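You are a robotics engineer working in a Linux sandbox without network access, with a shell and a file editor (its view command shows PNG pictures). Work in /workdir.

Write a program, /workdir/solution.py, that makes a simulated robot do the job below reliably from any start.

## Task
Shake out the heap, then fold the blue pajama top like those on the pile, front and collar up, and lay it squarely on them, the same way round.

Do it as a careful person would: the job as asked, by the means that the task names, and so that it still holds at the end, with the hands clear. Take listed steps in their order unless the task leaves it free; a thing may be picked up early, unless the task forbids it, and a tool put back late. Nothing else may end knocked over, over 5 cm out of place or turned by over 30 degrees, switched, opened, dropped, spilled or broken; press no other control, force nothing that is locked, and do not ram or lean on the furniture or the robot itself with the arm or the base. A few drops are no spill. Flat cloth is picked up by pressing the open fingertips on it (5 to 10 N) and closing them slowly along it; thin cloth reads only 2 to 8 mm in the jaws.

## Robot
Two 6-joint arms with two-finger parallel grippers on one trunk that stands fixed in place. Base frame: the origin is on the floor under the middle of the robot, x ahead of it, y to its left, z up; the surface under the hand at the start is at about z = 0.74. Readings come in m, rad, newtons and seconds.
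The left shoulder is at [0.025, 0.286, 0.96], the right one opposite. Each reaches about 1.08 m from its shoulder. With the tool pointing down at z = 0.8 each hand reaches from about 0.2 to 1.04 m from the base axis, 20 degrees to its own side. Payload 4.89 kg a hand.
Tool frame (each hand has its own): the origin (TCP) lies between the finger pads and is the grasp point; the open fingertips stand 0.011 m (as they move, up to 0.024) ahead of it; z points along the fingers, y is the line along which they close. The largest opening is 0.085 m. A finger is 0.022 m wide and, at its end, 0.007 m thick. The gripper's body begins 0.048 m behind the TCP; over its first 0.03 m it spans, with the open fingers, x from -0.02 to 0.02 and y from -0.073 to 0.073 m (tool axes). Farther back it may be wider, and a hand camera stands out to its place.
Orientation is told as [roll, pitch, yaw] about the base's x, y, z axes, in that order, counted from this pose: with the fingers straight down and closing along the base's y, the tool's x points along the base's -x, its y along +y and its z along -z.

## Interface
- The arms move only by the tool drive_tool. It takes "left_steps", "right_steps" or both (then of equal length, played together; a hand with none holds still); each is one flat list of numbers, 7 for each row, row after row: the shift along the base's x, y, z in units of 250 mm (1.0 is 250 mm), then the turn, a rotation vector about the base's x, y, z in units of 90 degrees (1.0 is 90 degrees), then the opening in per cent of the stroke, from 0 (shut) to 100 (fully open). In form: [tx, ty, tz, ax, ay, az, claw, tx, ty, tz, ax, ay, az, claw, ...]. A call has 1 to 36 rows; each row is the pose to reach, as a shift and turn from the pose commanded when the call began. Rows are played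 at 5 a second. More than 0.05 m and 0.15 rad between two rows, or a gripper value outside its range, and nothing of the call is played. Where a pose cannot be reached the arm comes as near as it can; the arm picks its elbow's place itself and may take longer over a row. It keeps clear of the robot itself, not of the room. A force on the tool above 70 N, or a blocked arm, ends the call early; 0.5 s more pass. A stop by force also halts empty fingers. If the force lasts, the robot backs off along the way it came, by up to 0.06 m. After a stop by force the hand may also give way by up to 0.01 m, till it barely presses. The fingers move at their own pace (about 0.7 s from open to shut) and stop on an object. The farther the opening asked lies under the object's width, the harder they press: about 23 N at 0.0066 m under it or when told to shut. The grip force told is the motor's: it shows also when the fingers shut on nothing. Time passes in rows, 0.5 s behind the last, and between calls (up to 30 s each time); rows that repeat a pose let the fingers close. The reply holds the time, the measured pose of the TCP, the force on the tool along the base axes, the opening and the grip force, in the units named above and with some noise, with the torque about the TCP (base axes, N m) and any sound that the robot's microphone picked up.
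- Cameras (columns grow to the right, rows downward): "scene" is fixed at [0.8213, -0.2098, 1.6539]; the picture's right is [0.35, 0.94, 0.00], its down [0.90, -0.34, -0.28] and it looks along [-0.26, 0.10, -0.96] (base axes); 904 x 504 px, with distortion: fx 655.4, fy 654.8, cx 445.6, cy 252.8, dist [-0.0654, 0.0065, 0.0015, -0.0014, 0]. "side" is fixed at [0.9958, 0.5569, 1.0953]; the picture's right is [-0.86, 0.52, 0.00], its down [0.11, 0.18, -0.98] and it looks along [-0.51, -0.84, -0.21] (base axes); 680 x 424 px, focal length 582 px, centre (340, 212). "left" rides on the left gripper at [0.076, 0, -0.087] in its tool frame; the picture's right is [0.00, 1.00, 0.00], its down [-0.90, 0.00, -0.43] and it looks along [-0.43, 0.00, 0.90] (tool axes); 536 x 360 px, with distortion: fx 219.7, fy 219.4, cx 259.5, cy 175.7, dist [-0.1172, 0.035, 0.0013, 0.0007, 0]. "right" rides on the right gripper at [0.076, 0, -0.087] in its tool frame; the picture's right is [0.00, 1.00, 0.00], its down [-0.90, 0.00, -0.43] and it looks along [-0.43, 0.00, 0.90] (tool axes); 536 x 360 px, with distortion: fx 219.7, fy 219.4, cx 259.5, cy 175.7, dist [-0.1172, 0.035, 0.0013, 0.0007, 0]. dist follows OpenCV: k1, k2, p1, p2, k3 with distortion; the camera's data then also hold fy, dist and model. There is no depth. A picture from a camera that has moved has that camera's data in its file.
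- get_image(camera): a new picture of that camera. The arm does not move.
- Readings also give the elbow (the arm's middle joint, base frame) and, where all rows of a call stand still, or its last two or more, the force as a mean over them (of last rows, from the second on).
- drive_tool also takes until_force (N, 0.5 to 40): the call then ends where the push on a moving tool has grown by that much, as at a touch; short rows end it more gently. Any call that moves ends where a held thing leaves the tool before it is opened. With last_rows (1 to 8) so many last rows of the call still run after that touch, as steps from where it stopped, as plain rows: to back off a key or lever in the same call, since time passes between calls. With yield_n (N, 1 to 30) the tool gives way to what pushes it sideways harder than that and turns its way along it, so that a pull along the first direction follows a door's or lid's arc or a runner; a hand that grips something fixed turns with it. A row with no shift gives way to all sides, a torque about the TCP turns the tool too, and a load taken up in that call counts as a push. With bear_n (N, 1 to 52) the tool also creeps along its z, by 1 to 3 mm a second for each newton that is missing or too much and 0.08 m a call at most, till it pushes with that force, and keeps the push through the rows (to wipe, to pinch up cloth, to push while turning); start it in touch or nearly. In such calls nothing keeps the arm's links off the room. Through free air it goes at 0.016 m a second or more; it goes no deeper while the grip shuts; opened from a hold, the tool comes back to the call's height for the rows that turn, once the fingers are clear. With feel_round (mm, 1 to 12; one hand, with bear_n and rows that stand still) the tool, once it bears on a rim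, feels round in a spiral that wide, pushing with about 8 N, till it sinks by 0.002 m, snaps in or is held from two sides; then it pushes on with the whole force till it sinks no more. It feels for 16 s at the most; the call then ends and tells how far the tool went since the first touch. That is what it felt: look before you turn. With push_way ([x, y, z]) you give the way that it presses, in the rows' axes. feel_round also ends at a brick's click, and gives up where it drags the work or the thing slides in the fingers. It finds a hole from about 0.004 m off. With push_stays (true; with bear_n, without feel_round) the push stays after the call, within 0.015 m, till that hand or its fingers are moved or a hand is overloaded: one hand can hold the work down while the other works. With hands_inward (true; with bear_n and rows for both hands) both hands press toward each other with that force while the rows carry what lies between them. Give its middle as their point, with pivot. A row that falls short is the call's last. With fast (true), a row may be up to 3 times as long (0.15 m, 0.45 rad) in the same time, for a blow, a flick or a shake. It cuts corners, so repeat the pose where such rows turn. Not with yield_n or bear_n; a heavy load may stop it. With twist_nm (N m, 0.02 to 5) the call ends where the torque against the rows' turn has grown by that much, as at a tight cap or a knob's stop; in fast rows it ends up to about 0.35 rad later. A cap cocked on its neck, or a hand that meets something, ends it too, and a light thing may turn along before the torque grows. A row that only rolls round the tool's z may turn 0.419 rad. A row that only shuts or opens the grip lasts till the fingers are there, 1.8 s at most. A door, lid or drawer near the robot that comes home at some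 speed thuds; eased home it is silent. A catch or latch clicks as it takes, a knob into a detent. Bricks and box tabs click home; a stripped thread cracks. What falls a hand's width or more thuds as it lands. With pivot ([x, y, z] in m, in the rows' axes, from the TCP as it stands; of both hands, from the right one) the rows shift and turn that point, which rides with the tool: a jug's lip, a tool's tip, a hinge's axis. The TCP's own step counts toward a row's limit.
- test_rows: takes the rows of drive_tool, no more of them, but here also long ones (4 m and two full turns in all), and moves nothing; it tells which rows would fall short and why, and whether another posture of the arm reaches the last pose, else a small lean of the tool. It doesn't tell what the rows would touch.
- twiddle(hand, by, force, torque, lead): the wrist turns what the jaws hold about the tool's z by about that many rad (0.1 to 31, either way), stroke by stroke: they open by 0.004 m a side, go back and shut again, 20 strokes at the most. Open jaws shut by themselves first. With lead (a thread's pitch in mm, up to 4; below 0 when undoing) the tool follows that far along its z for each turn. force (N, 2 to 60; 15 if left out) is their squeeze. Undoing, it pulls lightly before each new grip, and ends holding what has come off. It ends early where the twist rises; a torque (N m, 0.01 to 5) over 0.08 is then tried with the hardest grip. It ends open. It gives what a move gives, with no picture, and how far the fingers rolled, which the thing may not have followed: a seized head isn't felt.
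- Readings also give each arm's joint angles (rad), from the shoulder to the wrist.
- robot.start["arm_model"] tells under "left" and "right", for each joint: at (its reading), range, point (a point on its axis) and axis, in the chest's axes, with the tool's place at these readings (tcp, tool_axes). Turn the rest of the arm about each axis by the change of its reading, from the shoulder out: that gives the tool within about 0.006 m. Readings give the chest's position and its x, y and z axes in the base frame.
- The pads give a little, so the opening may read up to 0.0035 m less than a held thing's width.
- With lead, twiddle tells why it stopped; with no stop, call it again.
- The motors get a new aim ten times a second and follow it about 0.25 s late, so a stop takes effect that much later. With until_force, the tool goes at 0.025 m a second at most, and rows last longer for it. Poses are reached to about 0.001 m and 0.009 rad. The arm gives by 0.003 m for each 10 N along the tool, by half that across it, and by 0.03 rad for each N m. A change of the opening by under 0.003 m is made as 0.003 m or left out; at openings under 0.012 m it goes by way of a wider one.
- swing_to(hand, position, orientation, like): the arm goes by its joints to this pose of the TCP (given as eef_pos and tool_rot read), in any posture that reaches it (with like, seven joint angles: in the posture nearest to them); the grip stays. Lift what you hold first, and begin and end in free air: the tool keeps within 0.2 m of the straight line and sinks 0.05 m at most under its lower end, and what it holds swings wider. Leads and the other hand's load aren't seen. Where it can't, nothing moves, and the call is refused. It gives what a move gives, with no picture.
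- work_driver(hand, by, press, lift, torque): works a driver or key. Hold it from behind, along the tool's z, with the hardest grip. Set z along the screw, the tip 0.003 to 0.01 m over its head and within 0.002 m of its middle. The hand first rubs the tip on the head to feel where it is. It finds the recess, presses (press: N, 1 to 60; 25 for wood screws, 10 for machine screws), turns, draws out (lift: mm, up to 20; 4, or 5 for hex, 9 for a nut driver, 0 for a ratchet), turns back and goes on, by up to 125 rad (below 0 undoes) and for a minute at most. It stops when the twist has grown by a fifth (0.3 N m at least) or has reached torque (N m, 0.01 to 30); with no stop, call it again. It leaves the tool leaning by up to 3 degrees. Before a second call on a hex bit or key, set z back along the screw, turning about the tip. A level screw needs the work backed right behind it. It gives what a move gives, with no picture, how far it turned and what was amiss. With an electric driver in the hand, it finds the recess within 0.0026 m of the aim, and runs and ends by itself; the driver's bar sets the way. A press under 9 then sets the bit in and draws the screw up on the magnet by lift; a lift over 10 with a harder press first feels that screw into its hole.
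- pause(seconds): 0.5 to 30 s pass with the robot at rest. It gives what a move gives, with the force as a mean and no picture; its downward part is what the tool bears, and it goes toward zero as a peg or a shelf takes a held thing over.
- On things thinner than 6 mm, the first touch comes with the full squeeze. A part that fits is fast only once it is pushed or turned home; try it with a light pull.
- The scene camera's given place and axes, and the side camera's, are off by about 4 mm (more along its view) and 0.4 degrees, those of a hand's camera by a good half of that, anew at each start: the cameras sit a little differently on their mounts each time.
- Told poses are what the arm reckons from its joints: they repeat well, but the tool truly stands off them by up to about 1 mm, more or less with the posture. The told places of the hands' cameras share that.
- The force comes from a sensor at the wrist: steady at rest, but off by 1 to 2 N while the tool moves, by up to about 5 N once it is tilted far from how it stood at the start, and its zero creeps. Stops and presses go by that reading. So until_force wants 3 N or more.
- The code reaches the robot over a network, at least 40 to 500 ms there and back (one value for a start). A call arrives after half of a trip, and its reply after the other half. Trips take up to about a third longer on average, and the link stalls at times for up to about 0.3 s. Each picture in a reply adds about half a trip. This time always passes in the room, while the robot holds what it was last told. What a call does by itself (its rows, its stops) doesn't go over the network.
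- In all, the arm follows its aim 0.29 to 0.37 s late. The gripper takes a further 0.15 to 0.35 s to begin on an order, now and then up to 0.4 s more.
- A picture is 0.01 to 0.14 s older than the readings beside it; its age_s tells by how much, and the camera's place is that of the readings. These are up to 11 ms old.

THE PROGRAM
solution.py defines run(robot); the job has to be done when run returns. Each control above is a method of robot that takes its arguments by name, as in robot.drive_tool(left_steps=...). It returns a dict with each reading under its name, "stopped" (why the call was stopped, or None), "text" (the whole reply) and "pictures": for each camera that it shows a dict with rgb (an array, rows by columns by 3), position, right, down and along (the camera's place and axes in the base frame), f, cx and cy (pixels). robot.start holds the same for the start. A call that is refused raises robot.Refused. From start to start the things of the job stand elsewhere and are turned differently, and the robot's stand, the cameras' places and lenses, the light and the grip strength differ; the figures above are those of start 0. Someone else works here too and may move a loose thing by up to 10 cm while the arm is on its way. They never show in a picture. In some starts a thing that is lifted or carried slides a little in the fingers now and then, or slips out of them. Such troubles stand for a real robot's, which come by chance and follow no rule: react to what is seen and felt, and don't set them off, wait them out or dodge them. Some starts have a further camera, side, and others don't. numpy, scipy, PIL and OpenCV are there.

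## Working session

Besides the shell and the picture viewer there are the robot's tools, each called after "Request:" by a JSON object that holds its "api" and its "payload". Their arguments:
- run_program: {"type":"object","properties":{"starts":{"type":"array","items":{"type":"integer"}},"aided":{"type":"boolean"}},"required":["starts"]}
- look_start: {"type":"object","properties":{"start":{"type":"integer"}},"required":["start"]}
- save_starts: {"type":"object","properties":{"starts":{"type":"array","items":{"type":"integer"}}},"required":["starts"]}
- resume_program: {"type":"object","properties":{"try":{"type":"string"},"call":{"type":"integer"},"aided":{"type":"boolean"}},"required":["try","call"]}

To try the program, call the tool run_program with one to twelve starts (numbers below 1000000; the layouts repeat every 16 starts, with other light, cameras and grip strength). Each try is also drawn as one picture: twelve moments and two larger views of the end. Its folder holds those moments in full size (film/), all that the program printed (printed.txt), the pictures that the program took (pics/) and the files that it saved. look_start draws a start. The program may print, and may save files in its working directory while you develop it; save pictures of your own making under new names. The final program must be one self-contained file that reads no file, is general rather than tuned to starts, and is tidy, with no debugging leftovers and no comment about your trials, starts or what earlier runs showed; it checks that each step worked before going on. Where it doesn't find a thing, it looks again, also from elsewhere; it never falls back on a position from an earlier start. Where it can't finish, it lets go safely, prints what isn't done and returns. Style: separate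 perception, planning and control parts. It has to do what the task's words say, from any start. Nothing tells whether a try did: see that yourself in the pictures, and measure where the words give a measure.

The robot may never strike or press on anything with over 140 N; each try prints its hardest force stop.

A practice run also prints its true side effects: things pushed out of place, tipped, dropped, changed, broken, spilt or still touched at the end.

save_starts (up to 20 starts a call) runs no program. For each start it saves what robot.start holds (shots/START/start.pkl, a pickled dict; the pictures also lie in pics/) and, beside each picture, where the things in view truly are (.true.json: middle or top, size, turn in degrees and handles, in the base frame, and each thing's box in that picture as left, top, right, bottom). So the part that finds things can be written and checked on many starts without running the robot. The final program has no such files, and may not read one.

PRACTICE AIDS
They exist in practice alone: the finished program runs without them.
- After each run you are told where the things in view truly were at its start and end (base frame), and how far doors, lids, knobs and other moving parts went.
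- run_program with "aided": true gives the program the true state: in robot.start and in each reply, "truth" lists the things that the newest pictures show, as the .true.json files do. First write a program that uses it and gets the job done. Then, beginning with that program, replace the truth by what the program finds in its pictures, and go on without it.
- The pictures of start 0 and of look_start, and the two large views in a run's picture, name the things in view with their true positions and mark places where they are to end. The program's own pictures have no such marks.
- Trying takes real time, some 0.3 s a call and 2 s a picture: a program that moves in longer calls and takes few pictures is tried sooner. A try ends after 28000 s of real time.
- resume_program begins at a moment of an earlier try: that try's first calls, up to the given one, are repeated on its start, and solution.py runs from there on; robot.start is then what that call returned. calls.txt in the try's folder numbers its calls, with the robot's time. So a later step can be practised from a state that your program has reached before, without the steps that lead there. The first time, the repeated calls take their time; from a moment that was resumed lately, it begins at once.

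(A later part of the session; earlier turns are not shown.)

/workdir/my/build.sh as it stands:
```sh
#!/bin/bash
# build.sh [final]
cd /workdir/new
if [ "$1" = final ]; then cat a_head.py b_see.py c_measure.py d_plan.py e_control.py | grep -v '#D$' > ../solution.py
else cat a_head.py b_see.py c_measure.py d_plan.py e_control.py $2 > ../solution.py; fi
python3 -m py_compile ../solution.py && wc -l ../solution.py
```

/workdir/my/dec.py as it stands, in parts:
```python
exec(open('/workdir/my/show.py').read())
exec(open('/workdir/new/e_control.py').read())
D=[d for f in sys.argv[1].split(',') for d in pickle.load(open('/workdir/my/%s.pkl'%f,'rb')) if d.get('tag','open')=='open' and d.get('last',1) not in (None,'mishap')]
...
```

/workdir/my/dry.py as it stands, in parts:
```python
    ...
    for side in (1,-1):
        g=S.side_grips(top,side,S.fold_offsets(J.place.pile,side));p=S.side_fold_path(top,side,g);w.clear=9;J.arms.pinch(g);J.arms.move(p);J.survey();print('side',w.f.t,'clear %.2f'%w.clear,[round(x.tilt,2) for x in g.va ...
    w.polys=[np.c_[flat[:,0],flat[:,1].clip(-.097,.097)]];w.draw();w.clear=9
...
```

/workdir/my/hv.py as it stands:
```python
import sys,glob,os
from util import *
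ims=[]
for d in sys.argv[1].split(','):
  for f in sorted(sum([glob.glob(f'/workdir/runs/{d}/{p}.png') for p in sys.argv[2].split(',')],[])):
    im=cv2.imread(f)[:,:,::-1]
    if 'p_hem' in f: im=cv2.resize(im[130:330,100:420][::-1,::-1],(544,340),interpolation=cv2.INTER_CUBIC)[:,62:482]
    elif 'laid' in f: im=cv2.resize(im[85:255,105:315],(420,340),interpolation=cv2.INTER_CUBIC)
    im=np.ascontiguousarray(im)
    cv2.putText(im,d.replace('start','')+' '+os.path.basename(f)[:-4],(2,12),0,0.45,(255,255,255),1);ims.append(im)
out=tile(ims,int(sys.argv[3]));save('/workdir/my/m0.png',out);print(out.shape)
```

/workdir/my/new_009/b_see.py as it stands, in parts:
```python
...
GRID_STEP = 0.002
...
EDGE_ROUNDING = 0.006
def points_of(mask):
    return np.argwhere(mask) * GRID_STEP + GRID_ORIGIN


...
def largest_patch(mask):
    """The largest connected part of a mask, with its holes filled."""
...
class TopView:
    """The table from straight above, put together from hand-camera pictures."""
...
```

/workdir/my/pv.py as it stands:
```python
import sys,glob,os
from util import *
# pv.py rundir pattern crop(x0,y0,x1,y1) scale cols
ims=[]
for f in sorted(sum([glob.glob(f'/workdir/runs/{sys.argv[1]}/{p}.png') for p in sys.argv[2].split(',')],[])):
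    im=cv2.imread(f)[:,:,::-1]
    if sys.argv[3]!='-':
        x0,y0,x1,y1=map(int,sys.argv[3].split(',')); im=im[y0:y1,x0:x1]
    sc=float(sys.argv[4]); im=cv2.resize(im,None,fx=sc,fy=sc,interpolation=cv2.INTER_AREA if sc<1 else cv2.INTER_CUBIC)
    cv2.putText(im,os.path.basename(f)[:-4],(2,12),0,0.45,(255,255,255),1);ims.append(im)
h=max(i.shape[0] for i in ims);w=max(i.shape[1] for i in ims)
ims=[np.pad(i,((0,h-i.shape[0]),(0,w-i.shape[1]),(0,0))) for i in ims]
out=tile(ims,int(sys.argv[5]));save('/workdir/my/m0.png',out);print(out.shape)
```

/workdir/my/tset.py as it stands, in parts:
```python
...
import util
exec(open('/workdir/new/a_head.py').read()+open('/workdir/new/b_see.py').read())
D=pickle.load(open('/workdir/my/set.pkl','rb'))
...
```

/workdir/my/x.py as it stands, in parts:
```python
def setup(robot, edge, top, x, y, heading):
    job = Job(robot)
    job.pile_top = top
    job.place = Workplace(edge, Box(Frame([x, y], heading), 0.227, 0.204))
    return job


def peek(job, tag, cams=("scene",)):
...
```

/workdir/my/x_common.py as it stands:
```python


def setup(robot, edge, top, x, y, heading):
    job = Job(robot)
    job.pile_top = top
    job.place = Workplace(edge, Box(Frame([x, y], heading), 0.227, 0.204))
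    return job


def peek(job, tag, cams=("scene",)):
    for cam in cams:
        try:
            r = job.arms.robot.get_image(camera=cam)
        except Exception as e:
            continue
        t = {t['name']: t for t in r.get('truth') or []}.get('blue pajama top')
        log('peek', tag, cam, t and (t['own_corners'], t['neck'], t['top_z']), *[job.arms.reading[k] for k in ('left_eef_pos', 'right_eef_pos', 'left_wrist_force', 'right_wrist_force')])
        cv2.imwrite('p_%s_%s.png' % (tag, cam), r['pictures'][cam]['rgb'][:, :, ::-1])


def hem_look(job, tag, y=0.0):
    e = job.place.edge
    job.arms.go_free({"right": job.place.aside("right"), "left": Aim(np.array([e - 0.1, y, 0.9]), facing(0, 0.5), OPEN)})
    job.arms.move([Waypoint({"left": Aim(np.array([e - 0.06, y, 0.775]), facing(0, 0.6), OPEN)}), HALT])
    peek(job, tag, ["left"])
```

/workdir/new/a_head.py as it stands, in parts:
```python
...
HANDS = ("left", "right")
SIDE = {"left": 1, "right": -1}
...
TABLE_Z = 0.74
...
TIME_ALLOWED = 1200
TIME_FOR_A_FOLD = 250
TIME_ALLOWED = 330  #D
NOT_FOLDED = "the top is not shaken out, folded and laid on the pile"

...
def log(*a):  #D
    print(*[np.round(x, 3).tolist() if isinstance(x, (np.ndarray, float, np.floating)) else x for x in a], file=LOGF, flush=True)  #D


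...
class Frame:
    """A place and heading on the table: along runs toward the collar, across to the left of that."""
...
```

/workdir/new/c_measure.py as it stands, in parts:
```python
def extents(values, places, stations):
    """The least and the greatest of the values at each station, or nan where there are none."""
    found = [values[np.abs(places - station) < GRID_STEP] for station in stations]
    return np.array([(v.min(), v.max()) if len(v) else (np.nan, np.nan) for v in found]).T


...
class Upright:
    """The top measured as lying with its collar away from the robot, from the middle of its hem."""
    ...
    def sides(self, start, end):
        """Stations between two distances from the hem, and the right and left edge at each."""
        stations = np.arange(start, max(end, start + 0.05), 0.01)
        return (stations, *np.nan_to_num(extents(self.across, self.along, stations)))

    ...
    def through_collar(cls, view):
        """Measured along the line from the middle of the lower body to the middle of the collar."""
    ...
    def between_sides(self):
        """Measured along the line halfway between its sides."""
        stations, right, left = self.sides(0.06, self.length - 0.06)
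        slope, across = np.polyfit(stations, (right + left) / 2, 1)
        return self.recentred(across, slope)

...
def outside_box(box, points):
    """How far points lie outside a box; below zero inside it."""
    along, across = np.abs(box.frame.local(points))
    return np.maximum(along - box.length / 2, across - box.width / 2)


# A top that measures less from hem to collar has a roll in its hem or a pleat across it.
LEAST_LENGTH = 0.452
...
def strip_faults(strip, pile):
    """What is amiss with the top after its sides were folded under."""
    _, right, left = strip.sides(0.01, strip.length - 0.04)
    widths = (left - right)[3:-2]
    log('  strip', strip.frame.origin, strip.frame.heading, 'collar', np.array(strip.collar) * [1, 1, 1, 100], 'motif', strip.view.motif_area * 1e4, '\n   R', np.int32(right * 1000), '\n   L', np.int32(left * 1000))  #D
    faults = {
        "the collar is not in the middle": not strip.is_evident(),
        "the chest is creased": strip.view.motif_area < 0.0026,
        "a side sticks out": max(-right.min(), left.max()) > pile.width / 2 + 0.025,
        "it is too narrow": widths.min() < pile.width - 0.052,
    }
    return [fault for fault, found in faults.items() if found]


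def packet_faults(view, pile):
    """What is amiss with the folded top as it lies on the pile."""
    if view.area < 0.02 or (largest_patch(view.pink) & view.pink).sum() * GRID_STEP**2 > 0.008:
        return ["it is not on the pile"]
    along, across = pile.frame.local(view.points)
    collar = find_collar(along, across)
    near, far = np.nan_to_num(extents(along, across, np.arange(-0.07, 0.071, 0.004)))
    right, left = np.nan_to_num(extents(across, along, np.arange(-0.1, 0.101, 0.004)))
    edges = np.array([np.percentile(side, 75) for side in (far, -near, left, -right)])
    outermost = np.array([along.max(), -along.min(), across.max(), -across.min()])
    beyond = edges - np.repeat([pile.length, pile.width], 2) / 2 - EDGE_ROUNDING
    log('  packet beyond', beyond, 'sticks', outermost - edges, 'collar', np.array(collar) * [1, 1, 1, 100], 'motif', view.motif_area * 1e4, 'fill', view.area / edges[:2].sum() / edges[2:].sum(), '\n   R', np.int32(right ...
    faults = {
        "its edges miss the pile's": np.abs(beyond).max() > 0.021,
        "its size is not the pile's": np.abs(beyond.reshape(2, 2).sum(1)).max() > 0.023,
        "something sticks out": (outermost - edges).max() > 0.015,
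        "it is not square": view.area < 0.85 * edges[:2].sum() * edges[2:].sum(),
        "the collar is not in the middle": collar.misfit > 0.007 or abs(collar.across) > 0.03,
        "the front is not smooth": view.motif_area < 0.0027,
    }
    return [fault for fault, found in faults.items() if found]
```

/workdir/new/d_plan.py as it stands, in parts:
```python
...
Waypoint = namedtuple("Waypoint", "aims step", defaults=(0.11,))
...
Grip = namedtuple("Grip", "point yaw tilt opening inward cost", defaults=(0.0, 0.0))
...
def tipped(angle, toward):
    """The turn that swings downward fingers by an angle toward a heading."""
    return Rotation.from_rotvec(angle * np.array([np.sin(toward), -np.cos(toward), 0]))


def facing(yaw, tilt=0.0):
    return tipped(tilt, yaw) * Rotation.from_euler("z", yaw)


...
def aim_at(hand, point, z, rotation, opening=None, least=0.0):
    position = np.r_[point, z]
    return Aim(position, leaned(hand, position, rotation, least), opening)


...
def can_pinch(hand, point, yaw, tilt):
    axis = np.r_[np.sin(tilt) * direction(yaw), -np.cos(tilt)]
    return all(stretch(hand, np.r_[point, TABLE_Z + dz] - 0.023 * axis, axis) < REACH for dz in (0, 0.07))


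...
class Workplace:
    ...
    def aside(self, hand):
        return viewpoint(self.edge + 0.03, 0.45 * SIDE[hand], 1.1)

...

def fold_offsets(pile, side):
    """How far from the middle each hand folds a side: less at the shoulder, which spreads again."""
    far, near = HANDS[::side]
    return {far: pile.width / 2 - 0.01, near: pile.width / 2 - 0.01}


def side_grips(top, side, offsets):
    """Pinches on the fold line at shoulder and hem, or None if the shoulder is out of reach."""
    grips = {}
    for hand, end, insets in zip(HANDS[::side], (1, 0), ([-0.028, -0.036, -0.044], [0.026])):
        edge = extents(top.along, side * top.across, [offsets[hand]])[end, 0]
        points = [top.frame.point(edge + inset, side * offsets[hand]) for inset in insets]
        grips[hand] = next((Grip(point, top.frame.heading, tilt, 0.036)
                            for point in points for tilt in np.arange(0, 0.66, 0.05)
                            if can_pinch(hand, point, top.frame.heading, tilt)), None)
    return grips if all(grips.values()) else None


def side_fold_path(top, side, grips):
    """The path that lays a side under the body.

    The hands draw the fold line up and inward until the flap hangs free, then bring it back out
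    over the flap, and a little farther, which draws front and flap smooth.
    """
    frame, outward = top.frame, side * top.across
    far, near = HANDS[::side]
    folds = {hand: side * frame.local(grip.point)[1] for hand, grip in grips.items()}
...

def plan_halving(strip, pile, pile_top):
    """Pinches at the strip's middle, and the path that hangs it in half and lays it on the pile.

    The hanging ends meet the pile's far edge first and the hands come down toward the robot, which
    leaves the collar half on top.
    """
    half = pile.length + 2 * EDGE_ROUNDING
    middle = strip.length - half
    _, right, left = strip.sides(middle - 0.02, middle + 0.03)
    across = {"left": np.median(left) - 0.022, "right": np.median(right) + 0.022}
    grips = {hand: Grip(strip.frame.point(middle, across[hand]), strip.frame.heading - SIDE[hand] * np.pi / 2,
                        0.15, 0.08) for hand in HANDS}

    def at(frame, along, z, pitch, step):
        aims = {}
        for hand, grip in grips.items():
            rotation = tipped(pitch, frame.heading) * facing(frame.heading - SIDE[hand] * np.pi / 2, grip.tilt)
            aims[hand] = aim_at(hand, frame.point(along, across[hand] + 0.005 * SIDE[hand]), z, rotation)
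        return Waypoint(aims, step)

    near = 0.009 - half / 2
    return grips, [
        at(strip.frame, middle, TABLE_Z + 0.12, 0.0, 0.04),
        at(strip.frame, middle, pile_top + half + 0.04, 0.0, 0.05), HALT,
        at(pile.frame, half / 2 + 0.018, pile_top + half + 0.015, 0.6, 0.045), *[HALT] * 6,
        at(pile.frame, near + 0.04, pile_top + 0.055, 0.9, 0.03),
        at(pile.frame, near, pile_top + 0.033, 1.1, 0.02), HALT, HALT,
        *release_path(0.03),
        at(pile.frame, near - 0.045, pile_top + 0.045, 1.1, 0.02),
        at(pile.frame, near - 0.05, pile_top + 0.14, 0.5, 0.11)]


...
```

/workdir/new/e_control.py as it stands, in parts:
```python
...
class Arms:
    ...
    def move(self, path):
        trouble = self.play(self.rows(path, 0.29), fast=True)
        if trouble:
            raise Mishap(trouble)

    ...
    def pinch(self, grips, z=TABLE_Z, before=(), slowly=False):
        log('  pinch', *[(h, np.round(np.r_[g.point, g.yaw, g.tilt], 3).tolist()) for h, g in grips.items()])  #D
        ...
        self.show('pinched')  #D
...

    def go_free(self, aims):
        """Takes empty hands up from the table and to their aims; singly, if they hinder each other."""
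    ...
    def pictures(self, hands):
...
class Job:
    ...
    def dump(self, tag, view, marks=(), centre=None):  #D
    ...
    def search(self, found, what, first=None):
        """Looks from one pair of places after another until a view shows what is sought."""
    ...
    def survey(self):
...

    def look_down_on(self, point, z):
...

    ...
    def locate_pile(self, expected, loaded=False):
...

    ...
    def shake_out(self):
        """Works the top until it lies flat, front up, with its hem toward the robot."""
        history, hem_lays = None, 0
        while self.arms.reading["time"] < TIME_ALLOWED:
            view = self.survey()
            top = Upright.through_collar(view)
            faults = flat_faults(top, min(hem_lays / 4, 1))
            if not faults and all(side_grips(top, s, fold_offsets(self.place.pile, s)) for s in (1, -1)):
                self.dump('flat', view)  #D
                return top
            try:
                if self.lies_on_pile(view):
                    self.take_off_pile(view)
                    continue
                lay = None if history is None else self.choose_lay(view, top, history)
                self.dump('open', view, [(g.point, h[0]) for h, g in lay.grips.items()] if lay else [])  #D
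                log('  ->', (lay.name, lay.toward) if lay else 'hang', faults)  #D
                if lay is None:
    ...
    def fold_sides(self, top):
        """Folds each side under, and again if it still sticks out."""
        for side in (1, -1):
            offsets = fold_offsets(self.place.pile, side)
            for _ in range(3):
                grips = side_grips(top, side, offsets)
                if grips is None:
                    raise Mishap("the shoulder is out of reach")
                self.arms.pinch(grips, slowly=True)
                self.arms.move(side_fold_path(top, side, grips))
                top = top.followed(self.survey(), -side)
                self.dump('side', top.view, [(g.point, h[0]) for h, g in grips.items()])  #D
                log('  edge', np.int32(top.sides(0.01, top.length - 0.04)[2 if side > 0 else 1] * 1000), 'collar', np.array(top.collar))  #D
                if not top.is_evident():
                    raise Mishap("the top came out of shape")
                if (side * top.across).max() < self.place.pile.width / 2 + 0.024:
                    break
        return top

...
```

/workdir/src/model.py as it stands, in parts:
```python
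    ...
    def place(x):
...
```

View /workdir/my/m0.png

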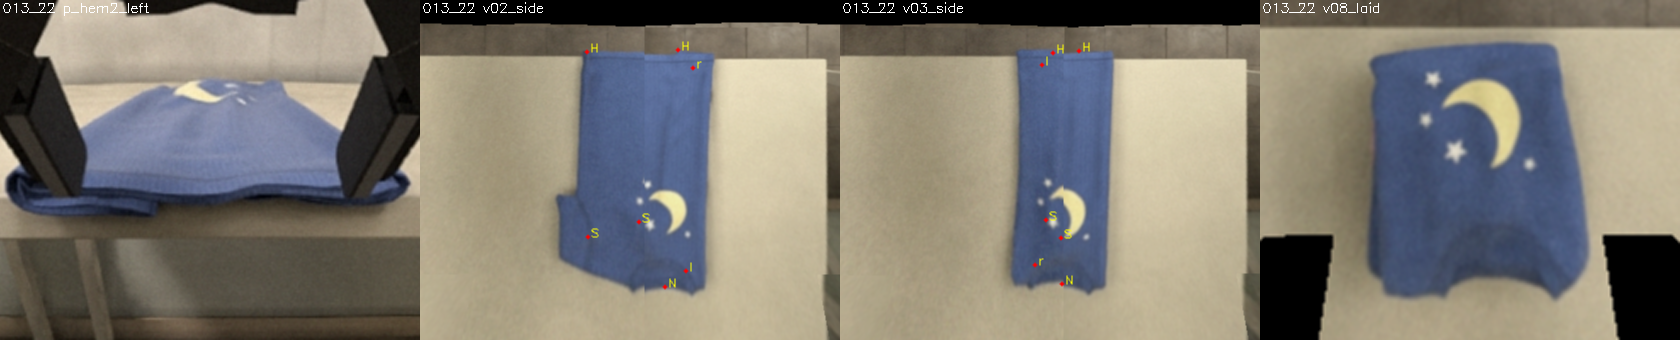

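```bash
cd /workdir; grep -n -E ' (17[5-9]|18[0-7])\.[0-9] s' runs/013_start22/calls.txt; python3 - <<'E'
p='new/d_plan.py'; s=open(p).read()
s=s.replace('''across = {"left": np.median(left) - 0.022, "right": np.median(right) + 0.022}''','''across = {"left": np.median(left) - INSET, "right": np.median(right) + INSET}''')
s=s.replace('''                        0.15, 0.08) for hand in HANDS}''','''                        TILT, 0.08) for hand in HANDS}''')
s=s.replace("def plan_halving(","INSET, TILT = 0.022, 0.15\n\n\ndef plan_halving(")
open(p,'w').write(s)
E
cat > my/x3.py <<'E'


def run(robot):
    job = setup(robot, 0.57, 0.781, 0.712, -0.266, 0.081)
    view = TopView(job.arms.pictures(HANDS), TABLE_Z + 0.005)
    strip, pile = Upright.through_collar(view).between_sides(), job.place.pile
    grips, path = plan_halving(strip, pile, job.pile_top)
    job.arms.pinch(grips, slowly=True)
    job.arms.move(path[:10])
    peek(job, 'hang', ('side',))
    job.arms.move(path[10:])
    job.arms.go_free({"left": job.place.aside("left")})
    view = job.look_down_on(pile.frame.origin, job.pile_top + 0.012)
    job.dump('laid', view, centre=pile.frame.origin)
    log(packet_faults(view, pile))
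    peek(job, 'end', ('side',))
E
(cat my/x_common.py; echo "INSET, TILT = 0.045, 0.25"; cat my/x3.py) > my/x.py; my/build.sh dev ../my/x.py
```

```text
67:67 176.9 s drive_tool
68:68 177.2 s get_image
69:69 180.2 s drive_tool
70:70 180.5 s get_image
71:71 180.9 s get_image
72:72 186.3 s drive_tool
1428 ../solution.py
```

Request:
{"api": "resume_program", "payload": {"try": "013_start22", "call": 69, "aided": true}}

```text
start 22: the program ran to its end; ended at 205 s after 10 calls; force stops 0; side effects: pj pile was pushed out of place; picture: runs/014_start22/film.png
truly, at the start (base frame, m): blue pajama top middle [0.788, -0.279, 0.772], its own corners (two of the hem, then the upper outer ends) [[0.751, -0.331, 0.741], [0.795, -0.27, 0.741], [0.902, -0.242, 0.741], [0.826, -0.353, 0.741]], the middle of its top edge [0.907, -0.283, 0.743], 18% lying open; folded pink pajama top middle [0.798, -0.608, 0.771], turned -84.0 degrees; folded green pajama top middle [0.8, -0.612, 0.75], turned -86.0 degrees
truly, at the end (base frame, m): blue pajama top middle [0.707, -0.264, 0.796], its own corners (two of the hem, then the upper outer ends) [[0.832, -0.205, 0.785], [0.807, -0.286, 0.799], [0.745, -0.254, 0.791], [0.754, -0.287, 0.797]], the middle of its top edge [0.821, -0.259, 0.789], 26% lying open; folded pink pajama top middle [0.718, -0.26, 0.771], turned -85.0 degrees; folded green pajama top middle [0.727, -0.26, 0.75], turned -87.0 degrees
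```

```bash
cd /workdir; cut -c1-260 runs/014_start22/log.txt; cd my; python3 pv.py 014_start22 'p_*side,v*laid*' - 0.9 3
```

```text
  pinch ('left', [0.799, 0.042, -1.606, 0.25]) ('right', [0.796, -0.045, 1.535, 0.25])
  pinched #3 t=186 l p[0.8003, 0.0484, 0.7703] F[0.9, -0.2, 8.8] gap 0.0084| r p[0.7965, -0.0512, 0.7699] F[2.4, 1.7, 8.4] gap 0.0080|
peek hang side ([[0.86, -0.208, 0.797], [0.855, -0.274, 0.816], [0.877, -0.244, 0.898], [0.857, -0.275, 0.886]], [0.903, -0.254, 0.826], 1.043) [0.8453, -0.2055, 1.0348] [0.853, -0.3023, 1.035] [-0.1, -0.5, -1.2] [-0.6, 2.1, -2.7]
v01 laid #8 t=204 cpu 1 area 0.044 ([[0.832, -0.205, 0.785], [0.807, -0.286, 0.799], [0.745, -0.254, 0.791], [0.754, -0.287, 0.797]], [0.821, -0.259, 0.789], 0.26, 0.818) ('pink', [0.718, -0.26, 0.771], -85.0) ('gree', [0.727, -0.26, 0.75], -87.0)
  packet beyond [-0.008, 0.002, -0.011, 0.002] sticks [0.005, 0.002, 0.002, 0.004] collar [0.114, -0.008, 0.007, 0.323] motif 29.8 fill 0.908 
   R [-84, -83, -86, -89, -92, -95, -98, -99, -102, -103, -106, -107, -110, -110, -111, -112, -109] 
   L [82, 85, 90, 91, 92, 91, 90, 91, 92, 93, 94, 95, 96, 97, 98, 97, 98]
[]
peek end side ([[0.832, -0.205, 0.785], [0.807, -0.286, 0.799], [0.745, -0.254, 0.791], [0.754, -0.287, 0.797]], [0.821, -0.259, 0.789], 0.818) [0.6003, 0.4493, 1.1002] [0.6329, -0.266, 1.0597] [0.2, 0.2, -0.3] [0.1, -0.1, -0.1]
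(382, 1836, 3)
```

View /workdir/my/m0.png

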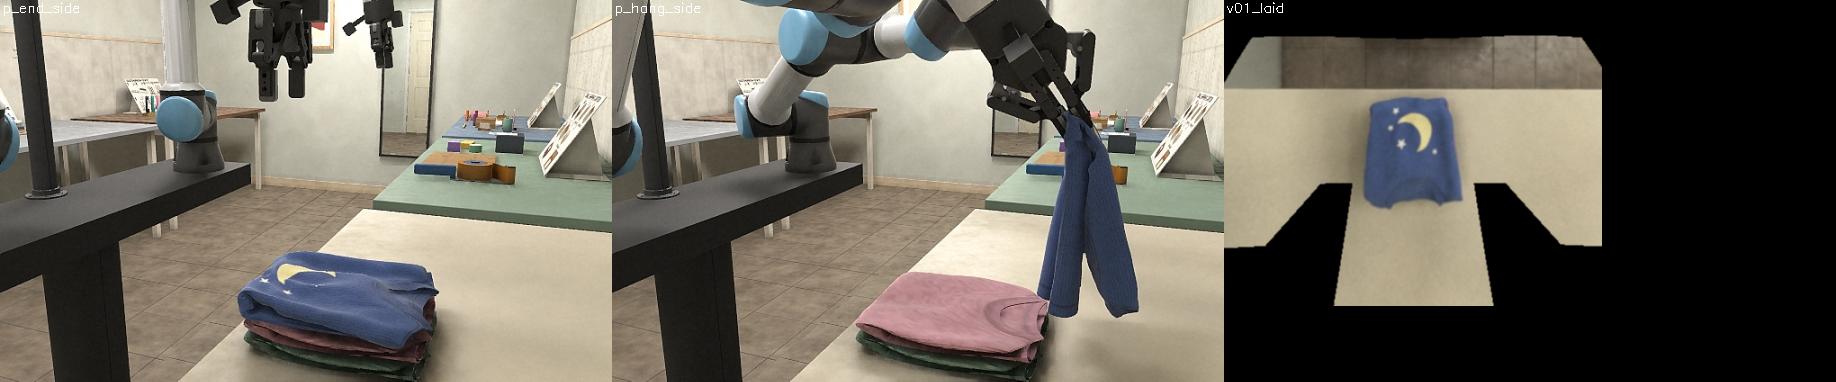

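```bash
cd /workdir; sed -i 's/across\[hand\] + 0.005 \* SIDE\[hand\]/across[hand] + PULL * SIDE[hand]/; s/^INSET, TILT = 0.022, 0.15/INSET, TILT, PULL = 0.022, 0.15, 0.005/' new/d_plan.py; (cat my/x_common.py; echo "INSET, TILT, PULL = 0.016, 0.15, 0.009"; cat my/x3.py | sed '/peek/d; /path\[10:\]/d; s/path\[:10\]/path/') > my/x.py; my/build.sh dev ../my/x.py
```

```text
1425 ../solution.py
```

Request:
{"api": "resume_program", "payload": {"try": "013_start22", "call": 69, "aided": true}}

```text
start 22: the program ran to its end; ended at 204 s after 8 calls; force stops 0; side effects: pj pile was pushed out of place; picture: runs/015_start22/film.png
truly, at the start (base frame, m): blue pajama top middle [0.788, -0.279, 0.772], its own corners (two of the hem, then the upper outer ends) [[0.751, -0.331, 0.741], [0.795, -0.27, 0.741], [0.902, -0.242, 0.741], [0.826, -0.353, 0.741]], the middle of its top edge [0.907, -0.283, 0.743], 18% lying open; folded pink pajama top middle [0.798, -0.608, 0.771], turned -84.0 degrees; folded green pajama top middle [0.8, -0.612, 0.75], turned -86.0 degrees
truly, at the end (base frame, m): blue pajama top middle [0.709, -0.256, 0.794], its own corners (two of the hem, then the upper outer ends) [[0.826, -0.2, 0.786], [0.84, -0.342, 0.784], [0.748, -0.228, 0.792], [0.751, -0.285, 0.787]], the middle of its top edge [0.823, -0.236, 0.786], 28% lying open; folded pink pajama top middle [0.718, -0.26, 0.771], turned -85.0 degrees; folded green pajama top middle [0.727, -0.26, 0.75], turned -87.0 degrees
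```

```bash
cd /workdir; cut -c1-260 runs/015_start22/log.txt
```

```text
  pinch ('left', [0.8, 0.071, -1.607, 0.15]) ('right', [0.795, -0.074, 1.534, 0.15])
  pinched #3 t=186 l p[0.801, 0.0747, 0.7698] F[0.0, -0.2, 9.1] gap 0.0095| r p[0.7954, -0.0779, 0.7688] F[1.4, -0.5, 7.1] gap 0.0066|
v01 laid #8 t=204 cpu 1 area 0.048 ([[0.826, -0.2, 0.786], [0.84, -0.342, 0.784], [0.748, -0.228, 0.792], [0.751, -0.285, 0.787]], [0.823, -0.236, 0.786], 0.28, 0.818) ('pink', [0.718, -0.26, 0.771], -85.0) ('gree', [0.727, -0.26, 0.75], -87.0)
  packet beyond [-0.005, 0.002, 0.007, 0.0] sticks [0.003, 0.001, 0.007, 0.003] collar [0.116, 0.016, -0.056, 0.16] motif 32.64 fill 0.916 
   R [-88, -91, -92, -92, -92, -93, -94, -97, -98, -101, -104, -105, -108, -108, -109, -110, -109] 
   L [100, 101, 102, 103, 104, 105, 106, 107, 110, 111, 112, 113, 114, 117, 120, 122, 116]
[]
```

```bash
cd /workdir; python3 - <<'E'
p='new/d_plan.py'; s=open(p).read()
s=s.replace("facing(frame.heading - SIDE[hand] * np.pi / 2, grip.tilt)\n","facing(frame.heading - SIDE[hand] * np.pi / 2, grip.tilt + EXTRA)\n")
s=s.replace("INSET, TILT, PULL = 0.022, 0.15, 0.005","INSET, TILT, PULL, EXTRA = 0.022, 0.15, 0.005, 0.0")
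open(p,'w').write(s)
E
sed -i '/peek/d; /path\[10:\]/d; s/path\[:10\]/path/' my/x3.py
(cat my/x_common.py; echo "INSET, TILT, PULL, EXTRA = 0.024, 0.1, 0.011, 0.35"; cat my/x3.py ) > my/x.py; my/build.sh dev ../my/x.py
```

```text
1425 ../solution.py
```

Request:
{"api": "resume_program", "payload": {"try": "013_start22", "call": 69, "aided": true}}

```text
start 22: the program ran to its end; ended at 206 s after 8 calls; force stops 0; side effects: pj pile was pushed out of place; picture: runs/016_start22/film.png
truly, at the start (base frame, m): blue pajama top middle [0.788, -0.279, 0.772], its own corners (two of the hem, then the upper outer ends) [[0.751, -0.331, 0.741], [0.795, -0.27, 0.741], [0.902, -0.242, 0.741], [0.826, -0.353, 0.741]], the middle of its top edge [0.907, -0.283, 0.743], 18% lying open; folded pink pajama top middle [0.798, -0.608, 0.771], turned -84.0 degrees; folded green pajama top middle [0.8, -0.612, 0.75], turned -86.0 degrees
truly, at the end (base frame, m): blue pajama top middle [0.7, -0.261, 0.797], its own corners (two of the hem, then the upper outer ends) [[0.816, -0.237, 0.791], [0.786, -0.276, 0.797], [0.739, -0.244, 0.8], [0.741, -0.278, 0.794]], the middle of its top edge [0.819, -0.25, 0.791], 25% lying open; folded pink pajama top middle [0.718, -0.26, 0.771], turned -85.0 degrees; folded green pajama top middle [0.727, -0.26, 0.75], turned -87.0 degrees
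```

```bash
cd /workdir; cut -c1-260 runs/016_start22/log.txt; cd my; python3 hv.py 013_start22,014_start22,015_start22,016_start22 'v*laid*' 4
```

```text
  pinch ('left', [0.8, 0.063, -1.607, 0.1]) ('right', [0.795, -0.066, 1.534, 0.1])
  pinched #3 t=186 l p[0.8009, 0.0653, 0.7694] F[0.9, -1.0, 8.6] gap 0.0077| r p[0.7957, -0.069, 0.769] F[0.2, 0.2, 8.8] gap 0.0077|
v01 laid #8 t=205 cpu 1 area 0.044 ([[0.816, -0.237, 0.791], [0.786, -0.276, 0.797], [0.739, -0.244, 0.8], [0.741, -0.278, 0.794]], [0.819, -0.25, 0.791], 0.25, 0.82) ('pink', [0.718, -0.26, 0.771], -85.0) ('gree', [0.727, -0.26, 0.75], -87.0)
  packet beyond [-0.015, 0.009, -0.007, -0.012] sticks [0.011, 0.002, 0.002, 0.002] collar [0.111, 0.008, 0.07, 0.283] motif 30.16 fill 0.954 
   R [-88, -85, -86, -87, -86, -87, -90, -91, -92, -92, -95, -96, -97, -96, -95, -96, -93] 
   L [96, 95, 92, 91, 92, 93, 96, 97, 98, 99, 98, 99, 100, 101, 100, 101, 99]
[]
(340, 1680, 3)
```

View /workdir/my/m0.png

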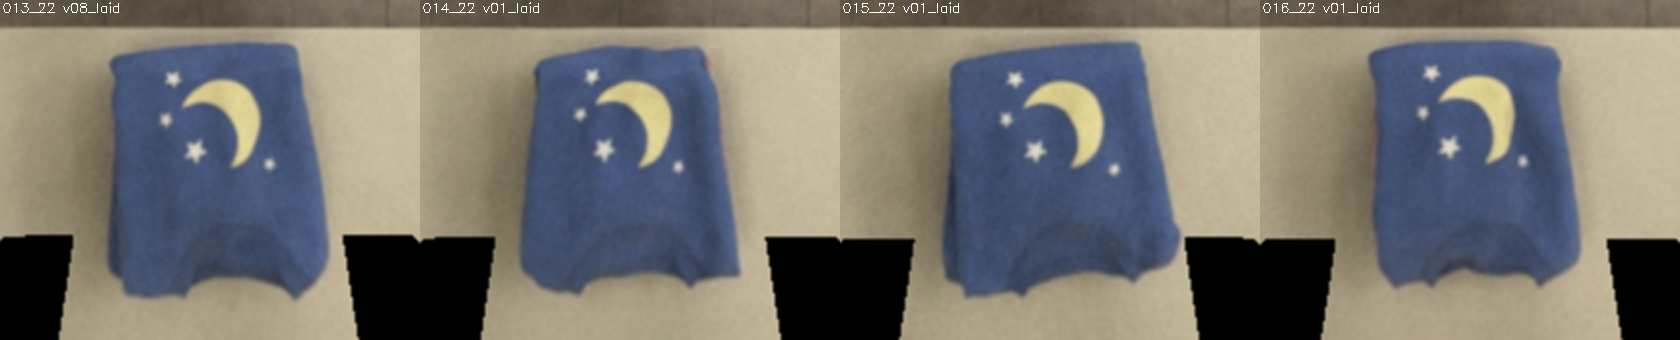

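```bash
cd /workdir/my; python3 -c "
import cv2,numpy as np
ims=[cv2.imread('../runs/%s_start22/film.png'%r) for r in ('013','016')]
print(ims[0].shape)
h=ims[0].shape[0]
cv2.imwrite('m1.png',np.vstack([i[int(h*0.6):] for i in ims]))"
```

```text
(1000, 1280, 3)
```

View /workdir/my/m1.png

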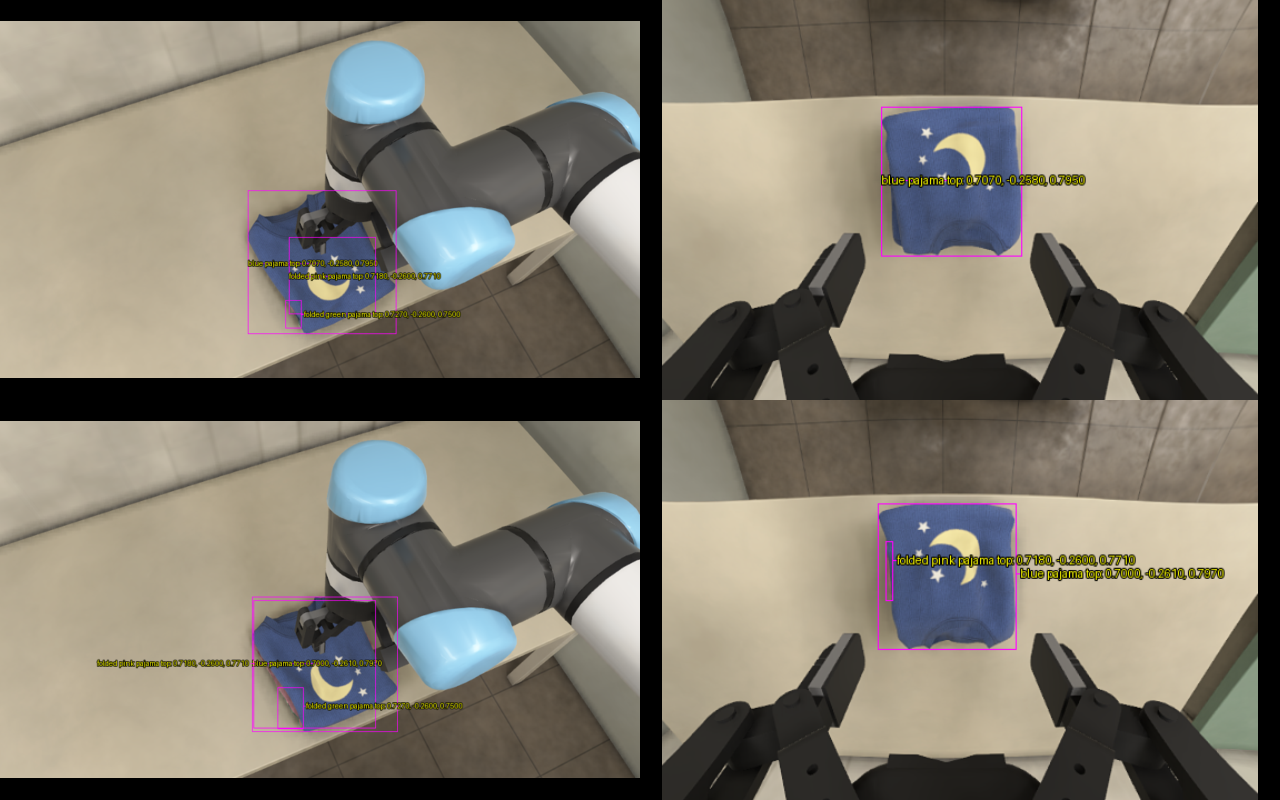

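```bash
cd /workdir; cat shots/0/pics/*scene.true.json | head -c 1500; echo; python3 - <<'E'
import re,glob,ast,numpy as np
for d in sorted(glob.glob('/workdir/runs/009_start*')):
    L=open(d+'/log.txt').read().split('\n')
    for i,l in enumerate(L):
        if ' laid ' in l:
            pk=ast.literal_eval(re.search(r"\('pink'.*?\], .*?\)",l).group(0)) if 'pink' in l else None
            box=[x for x in L[:i] if x.startswith('  box')][-1]
            b=ast.literal_eval(re.search(r'\[.*?\]',box).group(0));h=float(box.split()[3])
            t=ast.literal_eval(re.search(r'\(\[\[.*?\d\)',l).group(0))
            if pk is None:
                l2=[x for x in L[:i] if "'pink'" in x][-1];pk=ast.literal_eval(re.search(r"\('pink'.*?\], .*?\)",l2).group(0))
            a=np.radians(pk[2]+90);R=np.array([[np.cos(a),np.sin(a)],[-np.sin(a),np.cos(a)]])
            print(d[-2:],'meas-true',(R@(np.array(b)-pk[1][:2])).round(3),'dheading %.2f'%(h-a),'neck',(R@(np.array(t[1][:2])-pk[1][:2])).round(3),'hem',[(R@(np.array(c[:2])-pk[1][:2])).round(3) for c in t[0][:2]],t[3])
E
```

```text
{"time_s": 0.0, "things": [{"name": "blue pajama top", "centre": [0.736, -0.118, 0.772], "corners": [[0.873, -0.142, 0.744], [0.786, -0.024, 0.748], [0.65, -0.049, 0.797], [0.683, -0.21, 0.749]], "top_z": 0.834, "own_corners": [[0.676, -0.141, 0.741], [0.747, -0.114, 0.741], [0.851, -0.151, 0.741], [0.727, -0.201, 0.741]], "lies_open": 0.18, "neck": [0.832, -0.187, 0.743], "box": [411, 274, 564, 459]}, {"name": "folded pink pajama top", "centre": [0.748, -0.624, 0.771], "size": [0.215, 0.244, 0.021], "yaw": -77.0, "tilt": 0, "foot_top_z": [0.761, 0.781], "box": [27, 389, 229, 520]}, {"name": "folded green pajama top", "centre": [0.75, -0.625, 0.75], "size": [0.215, 0.244, 0.021], "yaw": -80.0, "tilt":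 0, "foot_top_z": [0.738, 0.762], "box": [34, 390, 196, 460]}]}
16 meas-true [-0.006 -0.005] dheading 0.01 neck [0.11 0.  ] hem [array([0.12 , 0.102]), array([ 0.09 , -0.083])] 0.82
17 meas-true [-0.006 -0.007] dheading 0.02 neck [0.121 0.024] hem [array([0.125, 0.064]), array([ 0.113, -0.09 ])] 0.815
18 meas-true [-0.004 -0.004] dheading 0.01 neck [0.108 0.017] hem [array([0.128, 0.079]), array([ 0.094, -0.12 ])] 0.818
19 meas-true [-0.005 -0.002] dheading -0.00 neck [0.106 0.006] hem [array([0.115, 0.037]), array([ 0.101, -0.108])] 0.815
20 meas-true [-0.002 -0.003] dheading 0.01 neck [0.109 0.008] hem [array([0.117, 0.047]), array([ 0.088, -0.11 ])] 0.818
22 meas-true [-0.007 -0.005] dheading 0.01 neck [0.107 0.01 ] hem [array([0.121, 0.08 ]), array([ 0.091, -0.083])] 0.824
24 meas-true [-0.008 -0.005] dheading 0.02 neck [0.114 0.014] hem [array([0.09 , 0.058]), array([ 0.091, -0.121])] 0.819
26 meas-true [-0.005 -0.004] dheading 0.01 neck [0.108 0.02 ] hem [array([0.119, 0.055]), array([ 0.111, -0.112])] 0.822
27 meas-true [-0.006 -0.004] dheading 0.00 neck [0.107 0.015] hem [array([0.104, 0.098]), array([ 0.069, -0.06 ])] 0.821
28 meas-true [-0.003 -0.003] dheading 0.01 neck [0.11  0.009] hem [array([0.113, 0.073]), array([ 0.105, -0.072])] 0.821
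29 meas-true [-0.002 -0.004] dheading 0.00 neck [0.106 0.007] hem [array([0.117, 0.073]), array([ 0.111, -0.064])] 0.83
31 meas-true [-0.002 -0.003] dheading 0.02 neck [0.12  0.012] hem [array([0.116, 0.062]), array([ 0.096, -0.133])] 0.823
```

```bash
cd /workdir; python3 - <<'E'
import re,glob,ast,numpy as np
n=0
for d in sorted(glob.glob('/workdir/runs/00[4589]_start*')):
    try: L=open(d+'/log.txt').read().split('\n')
    except: continue
    ps=[];pushed=False;heap=[]
    for l in L:
        if l.startswith('push'): break
        m=re.search(r"\('pink', (\[.*?\])",l)
        if m: ps.append(ast.literal_eval(m.group(1)))
    for l in L:
        m=re.match(r'v\d+ (start|open).*?\(\[\[.*?\]\], (\[.*?\])',l)
        if m: heap.append(ast.literal_eval(m.group(2)))
        if len(heap)==2: break
    mis=[l.strip() for l in L if 'MISHAP' in l]
    print(d[-11:],len(ps),np.round(np.ptp(ps,axis=0),3) if ps else '',np.round(np.subtract(*heap),3) if len(heap)==2 else '',mis)
E
```

```text
/004_start0 0   []
004_start10 0   []
004_start13 0   []
004_start14 0   []
/004_start2 0   []
/004_start3 0   []
/004_start4 0   []
/004_start5 0   []
/004_start6 0   []
/004_start7 0   []
/004_start8 0   []
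/004_start9 0   []
/005_start0 0   []
/005_start1 0   []
005_start10 0   []
005_start11 0   []
/005_start2 0   []
/005_start3 0   []
/005_start4 0   []
/005_start5 0   []
/005_start6 0   []
/005_start7 0   []
/005_start8 0   []
/005_start9 0   []
/008_start0 1 [0. 0. 0.] [0. 0. 0.] []
/008_start1 1 [0. 0. 0.] [0. 0. 0.] []
008_start13 1 [0. 0. 0.] [0. 0. 0.] []
008_start14 1 [0. 0. 0.] [0. 0. 0.] []
/008_start2 1 [0. 0. 0.] [0. 0. 0.] ['MISHAP the chest is creased, it is too narrow']
/008_start3 1 [0. 0. 0.] [0. 0. 0.] ['MISHAP the top slipped out of a hand']
/008_start4 1 [0. 0. 0.] [0. 0. 0.] ['MISHAP the top slipped out of a hand']
/008_start5 2 [0. 0. 0.] [0. 0. 0.] []
/008_start6 1 [0. 0. 0.] [0. 0. 0.] ['MISHAP the shoulder is out of reach', 'MISHAP the shoulder is out of reach', 'MISHAP the shoulder is out of reach', 'MISHAP the shoulder is out of reach', 'MISHAP the shoulder is out of reach', 'MISHAP the shoulder is out of reach', 'MISHAP the shoulder is out of reach', 'MISHAP the shoulder is out of reach', 'MISHAP the shoulder is out of reach', 'MISHAP the shoulder is out of reach', 'MISHAP the shoulder is out of reach', 'MISHAP the shoulder is out of reach', 'MISHAP the shoulder is out of reach', 'MISHAP the shoulder is out of reach', 'MISHAP the shoulder is out of reach', 'MISHAP the shoulder is out of reach', 'MISHAP the shoulder is out of reach', 'MISHAP the shoulder is out of reach', 'MISHAP the shoulder is out of reach', 'MISHAP the shoulder is out of reach', 'MISHAP the shoulder is out of reach', 'MISHAP the shoulder is out of reach', 'MISHAP the shoulder is out of reach', 'MISHAP the shoulder is out of reach', 'MISHAP the shoulder is out of reach', 'MISHAP the shoulder is out of reach', 'MISHAP the shoulder is out of reach', 'MISHAP the shoulder is out of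 reach', 'MISHAP the shoulder is out of reach', 'MISHAP the shoulder is out of reach', 'MISHAP the shoulder is out of reach', 'MISHAP the shoulder is out of reach', 'MISHAP the shoulder is out of reach', 'MISHAP the shoulder is out of reach']
/008_start7 2 [0. 0. 0.] [0. 0. 0.] []
/008_start8 1 [0. 0. 0.] [0. 0. 0.] ['MISHAP the top slipped out of a hand']
/008_start9 2 [0. 0. 0.] [0. 0. 0.] ['MISHAP a pinch came up empty']
009_start16 2 [0. 0. 0.] [0. 0. 0.] []
009_start17 2 [0. 0. 0.] [0. 0. 0.] []
009_start18 2 [0. 0. 0.] [0. 0. 0.] []
009_start19 2 [0. 0. 0.] [0. 0. 0.] ['MISHAP the chest is creased']
009_start20 1 [0. 0. 0.] [0. 0. 0.] []
009_start22 2 [0. 0. 0.] [0. 0. 0.] []
009_start24 1 [0. 0. 0.] [0. 0. 0.] []
009_start26 2 [0. 0. 0.] [0. 0. 0.] []
009_start27 2 [0. 0. 0.] [0. 0. 0.] []
009_start28 2 [0. 0. 0.] [0. 0. 0.] ['MISHAP the top came out of shape']
009_start29 2 [0. 0. 0.] [0. 0. 0.] []
009_start31 2 [0. 0. 0.] [0. 0. 0.] []
```

```bash
cd /workdir; python3 - <<'E'
p='new/d_plan.py'; s=open(p).read()
a=s.index("def fold_offsets"); b=s.index("def side_fold_path")
s=s[:a]+'''def side_grips(top, side, pile):
    """Pinches at shoulder and hem on the line where a side is to fold, or None if one is out of reach."""
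    offset = pile.width / 2 - 0.005
    hem, shoulder = extents(top.along, side * top.across, [offset])[:, 0]
    grips = {}
    for hand, places in zip(HANDS[::side], (shoulder - np.array([0.028, 0.036, 0.044]), [hem + 0.026])):
        points = [top.frame.point(along, side * offset) for along in places]
        grips[hand] = next((Grip(point, top.frame.heading, tilt, 0.036)
                            for point in points for tilt in np.arange(0, 0.66, 0.05)
                            if can_pinch(hand, point, top.frame.heading, tilt)), None)
    return grips if all(grips.values()) else None


'''+s[b:]
a=s.index("INSET, TILT, PULL, EXTRA"); b=s.index("    near = 0.009 - half / 2")
s=s[:a]+'''def plan_halving(strip, pile, pile_top):
    """Pinches at the strip's middle, and the path that hangs it in half and lays it on the pile.

    The fingers slant inward while they carry it, so that the hanging ends do not flare. These meet
    the pile's far edge first and the hands come down toward the robot, which leaves the collar half
    on top.
    """
    half = pile.length + 2 * EDGE_ROUNDING
    middle = strip.length - half
    _, right, left = strip.sides(middle - 0.02, middle + 0.03)
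    across = {"left": np.median(left) - 0.023, "right": np.median(right) + 0.023}
    grips = {hand: Grip(strip.frame.point(middle, across[hand]), strip.frame.heading - SIDE[hand] * np.pi / 2,
                        0.1, 0.08) for hand in HANDS}

    def at(frame, along, z, pitch, step):
        aims = {}
        for hand in HANDS:
            rotation = tipped(pitch, frame.heading) * facing(frame.heading - SIDE[hand] * np.pi / 2, 0.37)
            aims[hand] = aim_at(hand, frame.point(along, across[hand] + 0.0095 * SIDE[hand]), z, rotation)
        return Waypoint(aims, step)

'''+s[b:]
s=s.replace("near = 0.009 - half / 2","near = 0.012 - half / 2").replace("at(pile.frame, half / 2 + 0.018,","at(pile.frame, half / 2 + 0.02,")
open(p,'w').write(s)

p='new/e_control.py'; s=open(p).read()
s=s.replace("side_grips(top, s, fold_offsets(self.place.pile, s)) for s in (1, -1)","side_grips(top, side, self.place.pile) for side in (1, -1)")
s=s.replace("            offsets = fold_offsets(self.place.pile, side)\n","")
s=s.replace("side_grips(top, side, offsets)","side_grips(top, side, self.place.pile)")
s=s.replace('''            view = self.survey()
            top = Upright.through_collar(view)
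            faults''','''            view = self.survey()
            if pink_beside(TopView(view.pictures, self.pile_top), self.place.pile, 0.03) > 0.004:
                log('  PILE MOVED')  #D
                self.locate_pile(self.place.pile.frame.origin)
            top = Upright.through_collar(view)
            faults''')
open(p,'w').write(s)

p='new/c_measure.py'; s=open(p).read()
s=s.replace('''# A top that measures less''','''def pink_beside(view, box, margin):
    """The area of the pile's top that shows more than a margin outside a box."""
    points = points_of(largest_patch(view.pink) & view.pink)
    return (outside_box(box, points) > margin).sum() * GRID_STEP**2


# A top that measures less''')
s=s.replace('''"its edges miss the pile's": np.abs(beyond).max() > 0.021,''','''"its edges miss the pile's": np.abs(beyond).max() > 0.021 or pink_beside(view, pile, 0.018) > 0.0005,''')
s=s.replace("pile.width / 2 + 0.025,","pile.width / 2 + 0.022,").replace("pile.width - 0.052","pile.width - 0.042")
open(p,'w').write(s)
p='new/e_control.py'; s=open(p).read()
s=s.replace("self.place.pile.width / 2 + 0.024","self.place.pile.width / 2 + 0.022")
open(p,'w').write(s)
p='new/a_head.py'; s=open(p).read()
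s=s.replace("TIME_ALLOWED = 330  #D\n","").replace("TIME_FOR_A_FOLD = 250","TIME_FOR_A_FOLD = 350")
open(p,'w').write(s)
E
sed -i 's/S.side_grips(top,side,S.fold_offsets(J.place.pile,side))/S.side_grips(top,side,J.place.pile)/' my/dry.py
my/build.sh; python3 my/dry.py x 0 4 2>&1 | tail -30; tail -3 runs/016_start22/calls.txt
cat > my/x4.py <<'E'


def run(robot):
    job = setup(robot, 0.57, 0.781, 0.712, -0.266, 0.081)
    job.pile_home, job.pile_is_away = Frame([0.793, -0.613], 0.116), True
    job.get_bearings = lambda: None
    global TIME_ALLOWED
    TIME_ALLOWED = 520
    for stage in (job.do, job.tidy_up):
        try:
            stage()
        except (Mishap, Unfinished) as trouble:
            job.undone.append(str(trouble))
    log('END', job.undone, job.arms.reading['time'])
E
cat my/x_common.py my/x4.py > my/x.py; my/build.sh dev ../my/x.py
```

```text
1386 ../solution.py
== 0 0.518 [ 0.73589778 -0.62538171] (0.22833369672298431, 0.20301246643066406) 7.3
side 19.900000000000002 clear 0.22 [np.float64(0.3), np.float64(0.0)]
side 30.000000000000004 clear 0.22 [np.float64(0.3), np.float64(0.0)]
   push [ 1.    0.38 -0.23] -> [ 0.704 -0.244] 0.0 lean 0.10
['it is not on the pile'] 65.1 clear 0.17
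   push [-1.    0.38  0.23] -> [ 0.748 -0.624] 0.23 lean 0.10
end 78.29999999999997 3.261191695
== 4 0.5680000000000001 [ 0.77478915 -0.29127154] (0.22897467017173767, 0.20310799777507782) 7.1
   push [-1.    0.18  0.  ] -> [ 0.815 -0.465] 0.16 lean 0.10
side 28.000000000000007 clear 0.20 [np.float64(0.4), np.float64(0.0)]
side 37.900000000000006 clear 0.20 [np.float64(0.4), np.float64(0.0)]
   push [ 1.    0.22 -0.16] -> [ 0.797 -0.245] 0.0 lean 0.10
   push [2.   0.06 0.  ] -> [ 0.732 -0.245] 0.0 lean 0.00
['it is not on the pile'] 78.09999999999998 clear 0.17
   push [0.   0.05 0.  ] -> [ 0.785 -0.245] 0.0 lean 0.10
   push [-1.    0.05  0.16] -> [ 0.788 -0.292] 0.16 lean 0.10
end 94.99999999999994 5.877073936
75 201.9 s drive_tool
76 205.4 s drive_tool
77 205.6 s get_image
1425 ../solution.py
```

Request:
{"api": "resume_program", "payload": {"try": "016_start22", "call": 76, "aided": true}}

```text
start 22: the program ran to its end; ended at 545 s after 118 calls; force stops 0; side effects: none; picture: runs/017_start22/film.png
truly, at the start (base frame, m): blue pajama top middle [0.788, -0.279, 0.772], its own corners (two of the hem, then the upper outer ends) [[0.751, -0.331, 0.741], [0.795, -0.27, 0.741], [0.902, -0.242, 0.741], [0.826, -0.353, 0.741]], the middle of its top edge [0.907, -0.283, 0.743], 18% lying open; folded pink pajama top middle [0.798, -0.608, 0.771], turned -84.0 degrees; folded green pajama top middle [0.8, -0.612, 0.75], turned -86.0 degrees
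truly, at the end (base frame, m): blue pajama top middle [0.773, -0.61, 0.794], its own corners (two of the hem, then the upper outer ends) [[0.9, -0.565, 0.789], [0.897, -0.672, 0.787], [0.817, -0.611, 0.787], [0.817, -0.592, 0.792]], the middle of its top edge [0.887, -0.605, 0.789], 28% lying open; folded pink pajama top middle [0.783, -0.603, 0.771], turned -87.0 degrees; folded green pajama top middle [0.791, -0.603, 0.75], turned -88.0 degrees
Shaking out was cut short: the top slipped out of a hand
```

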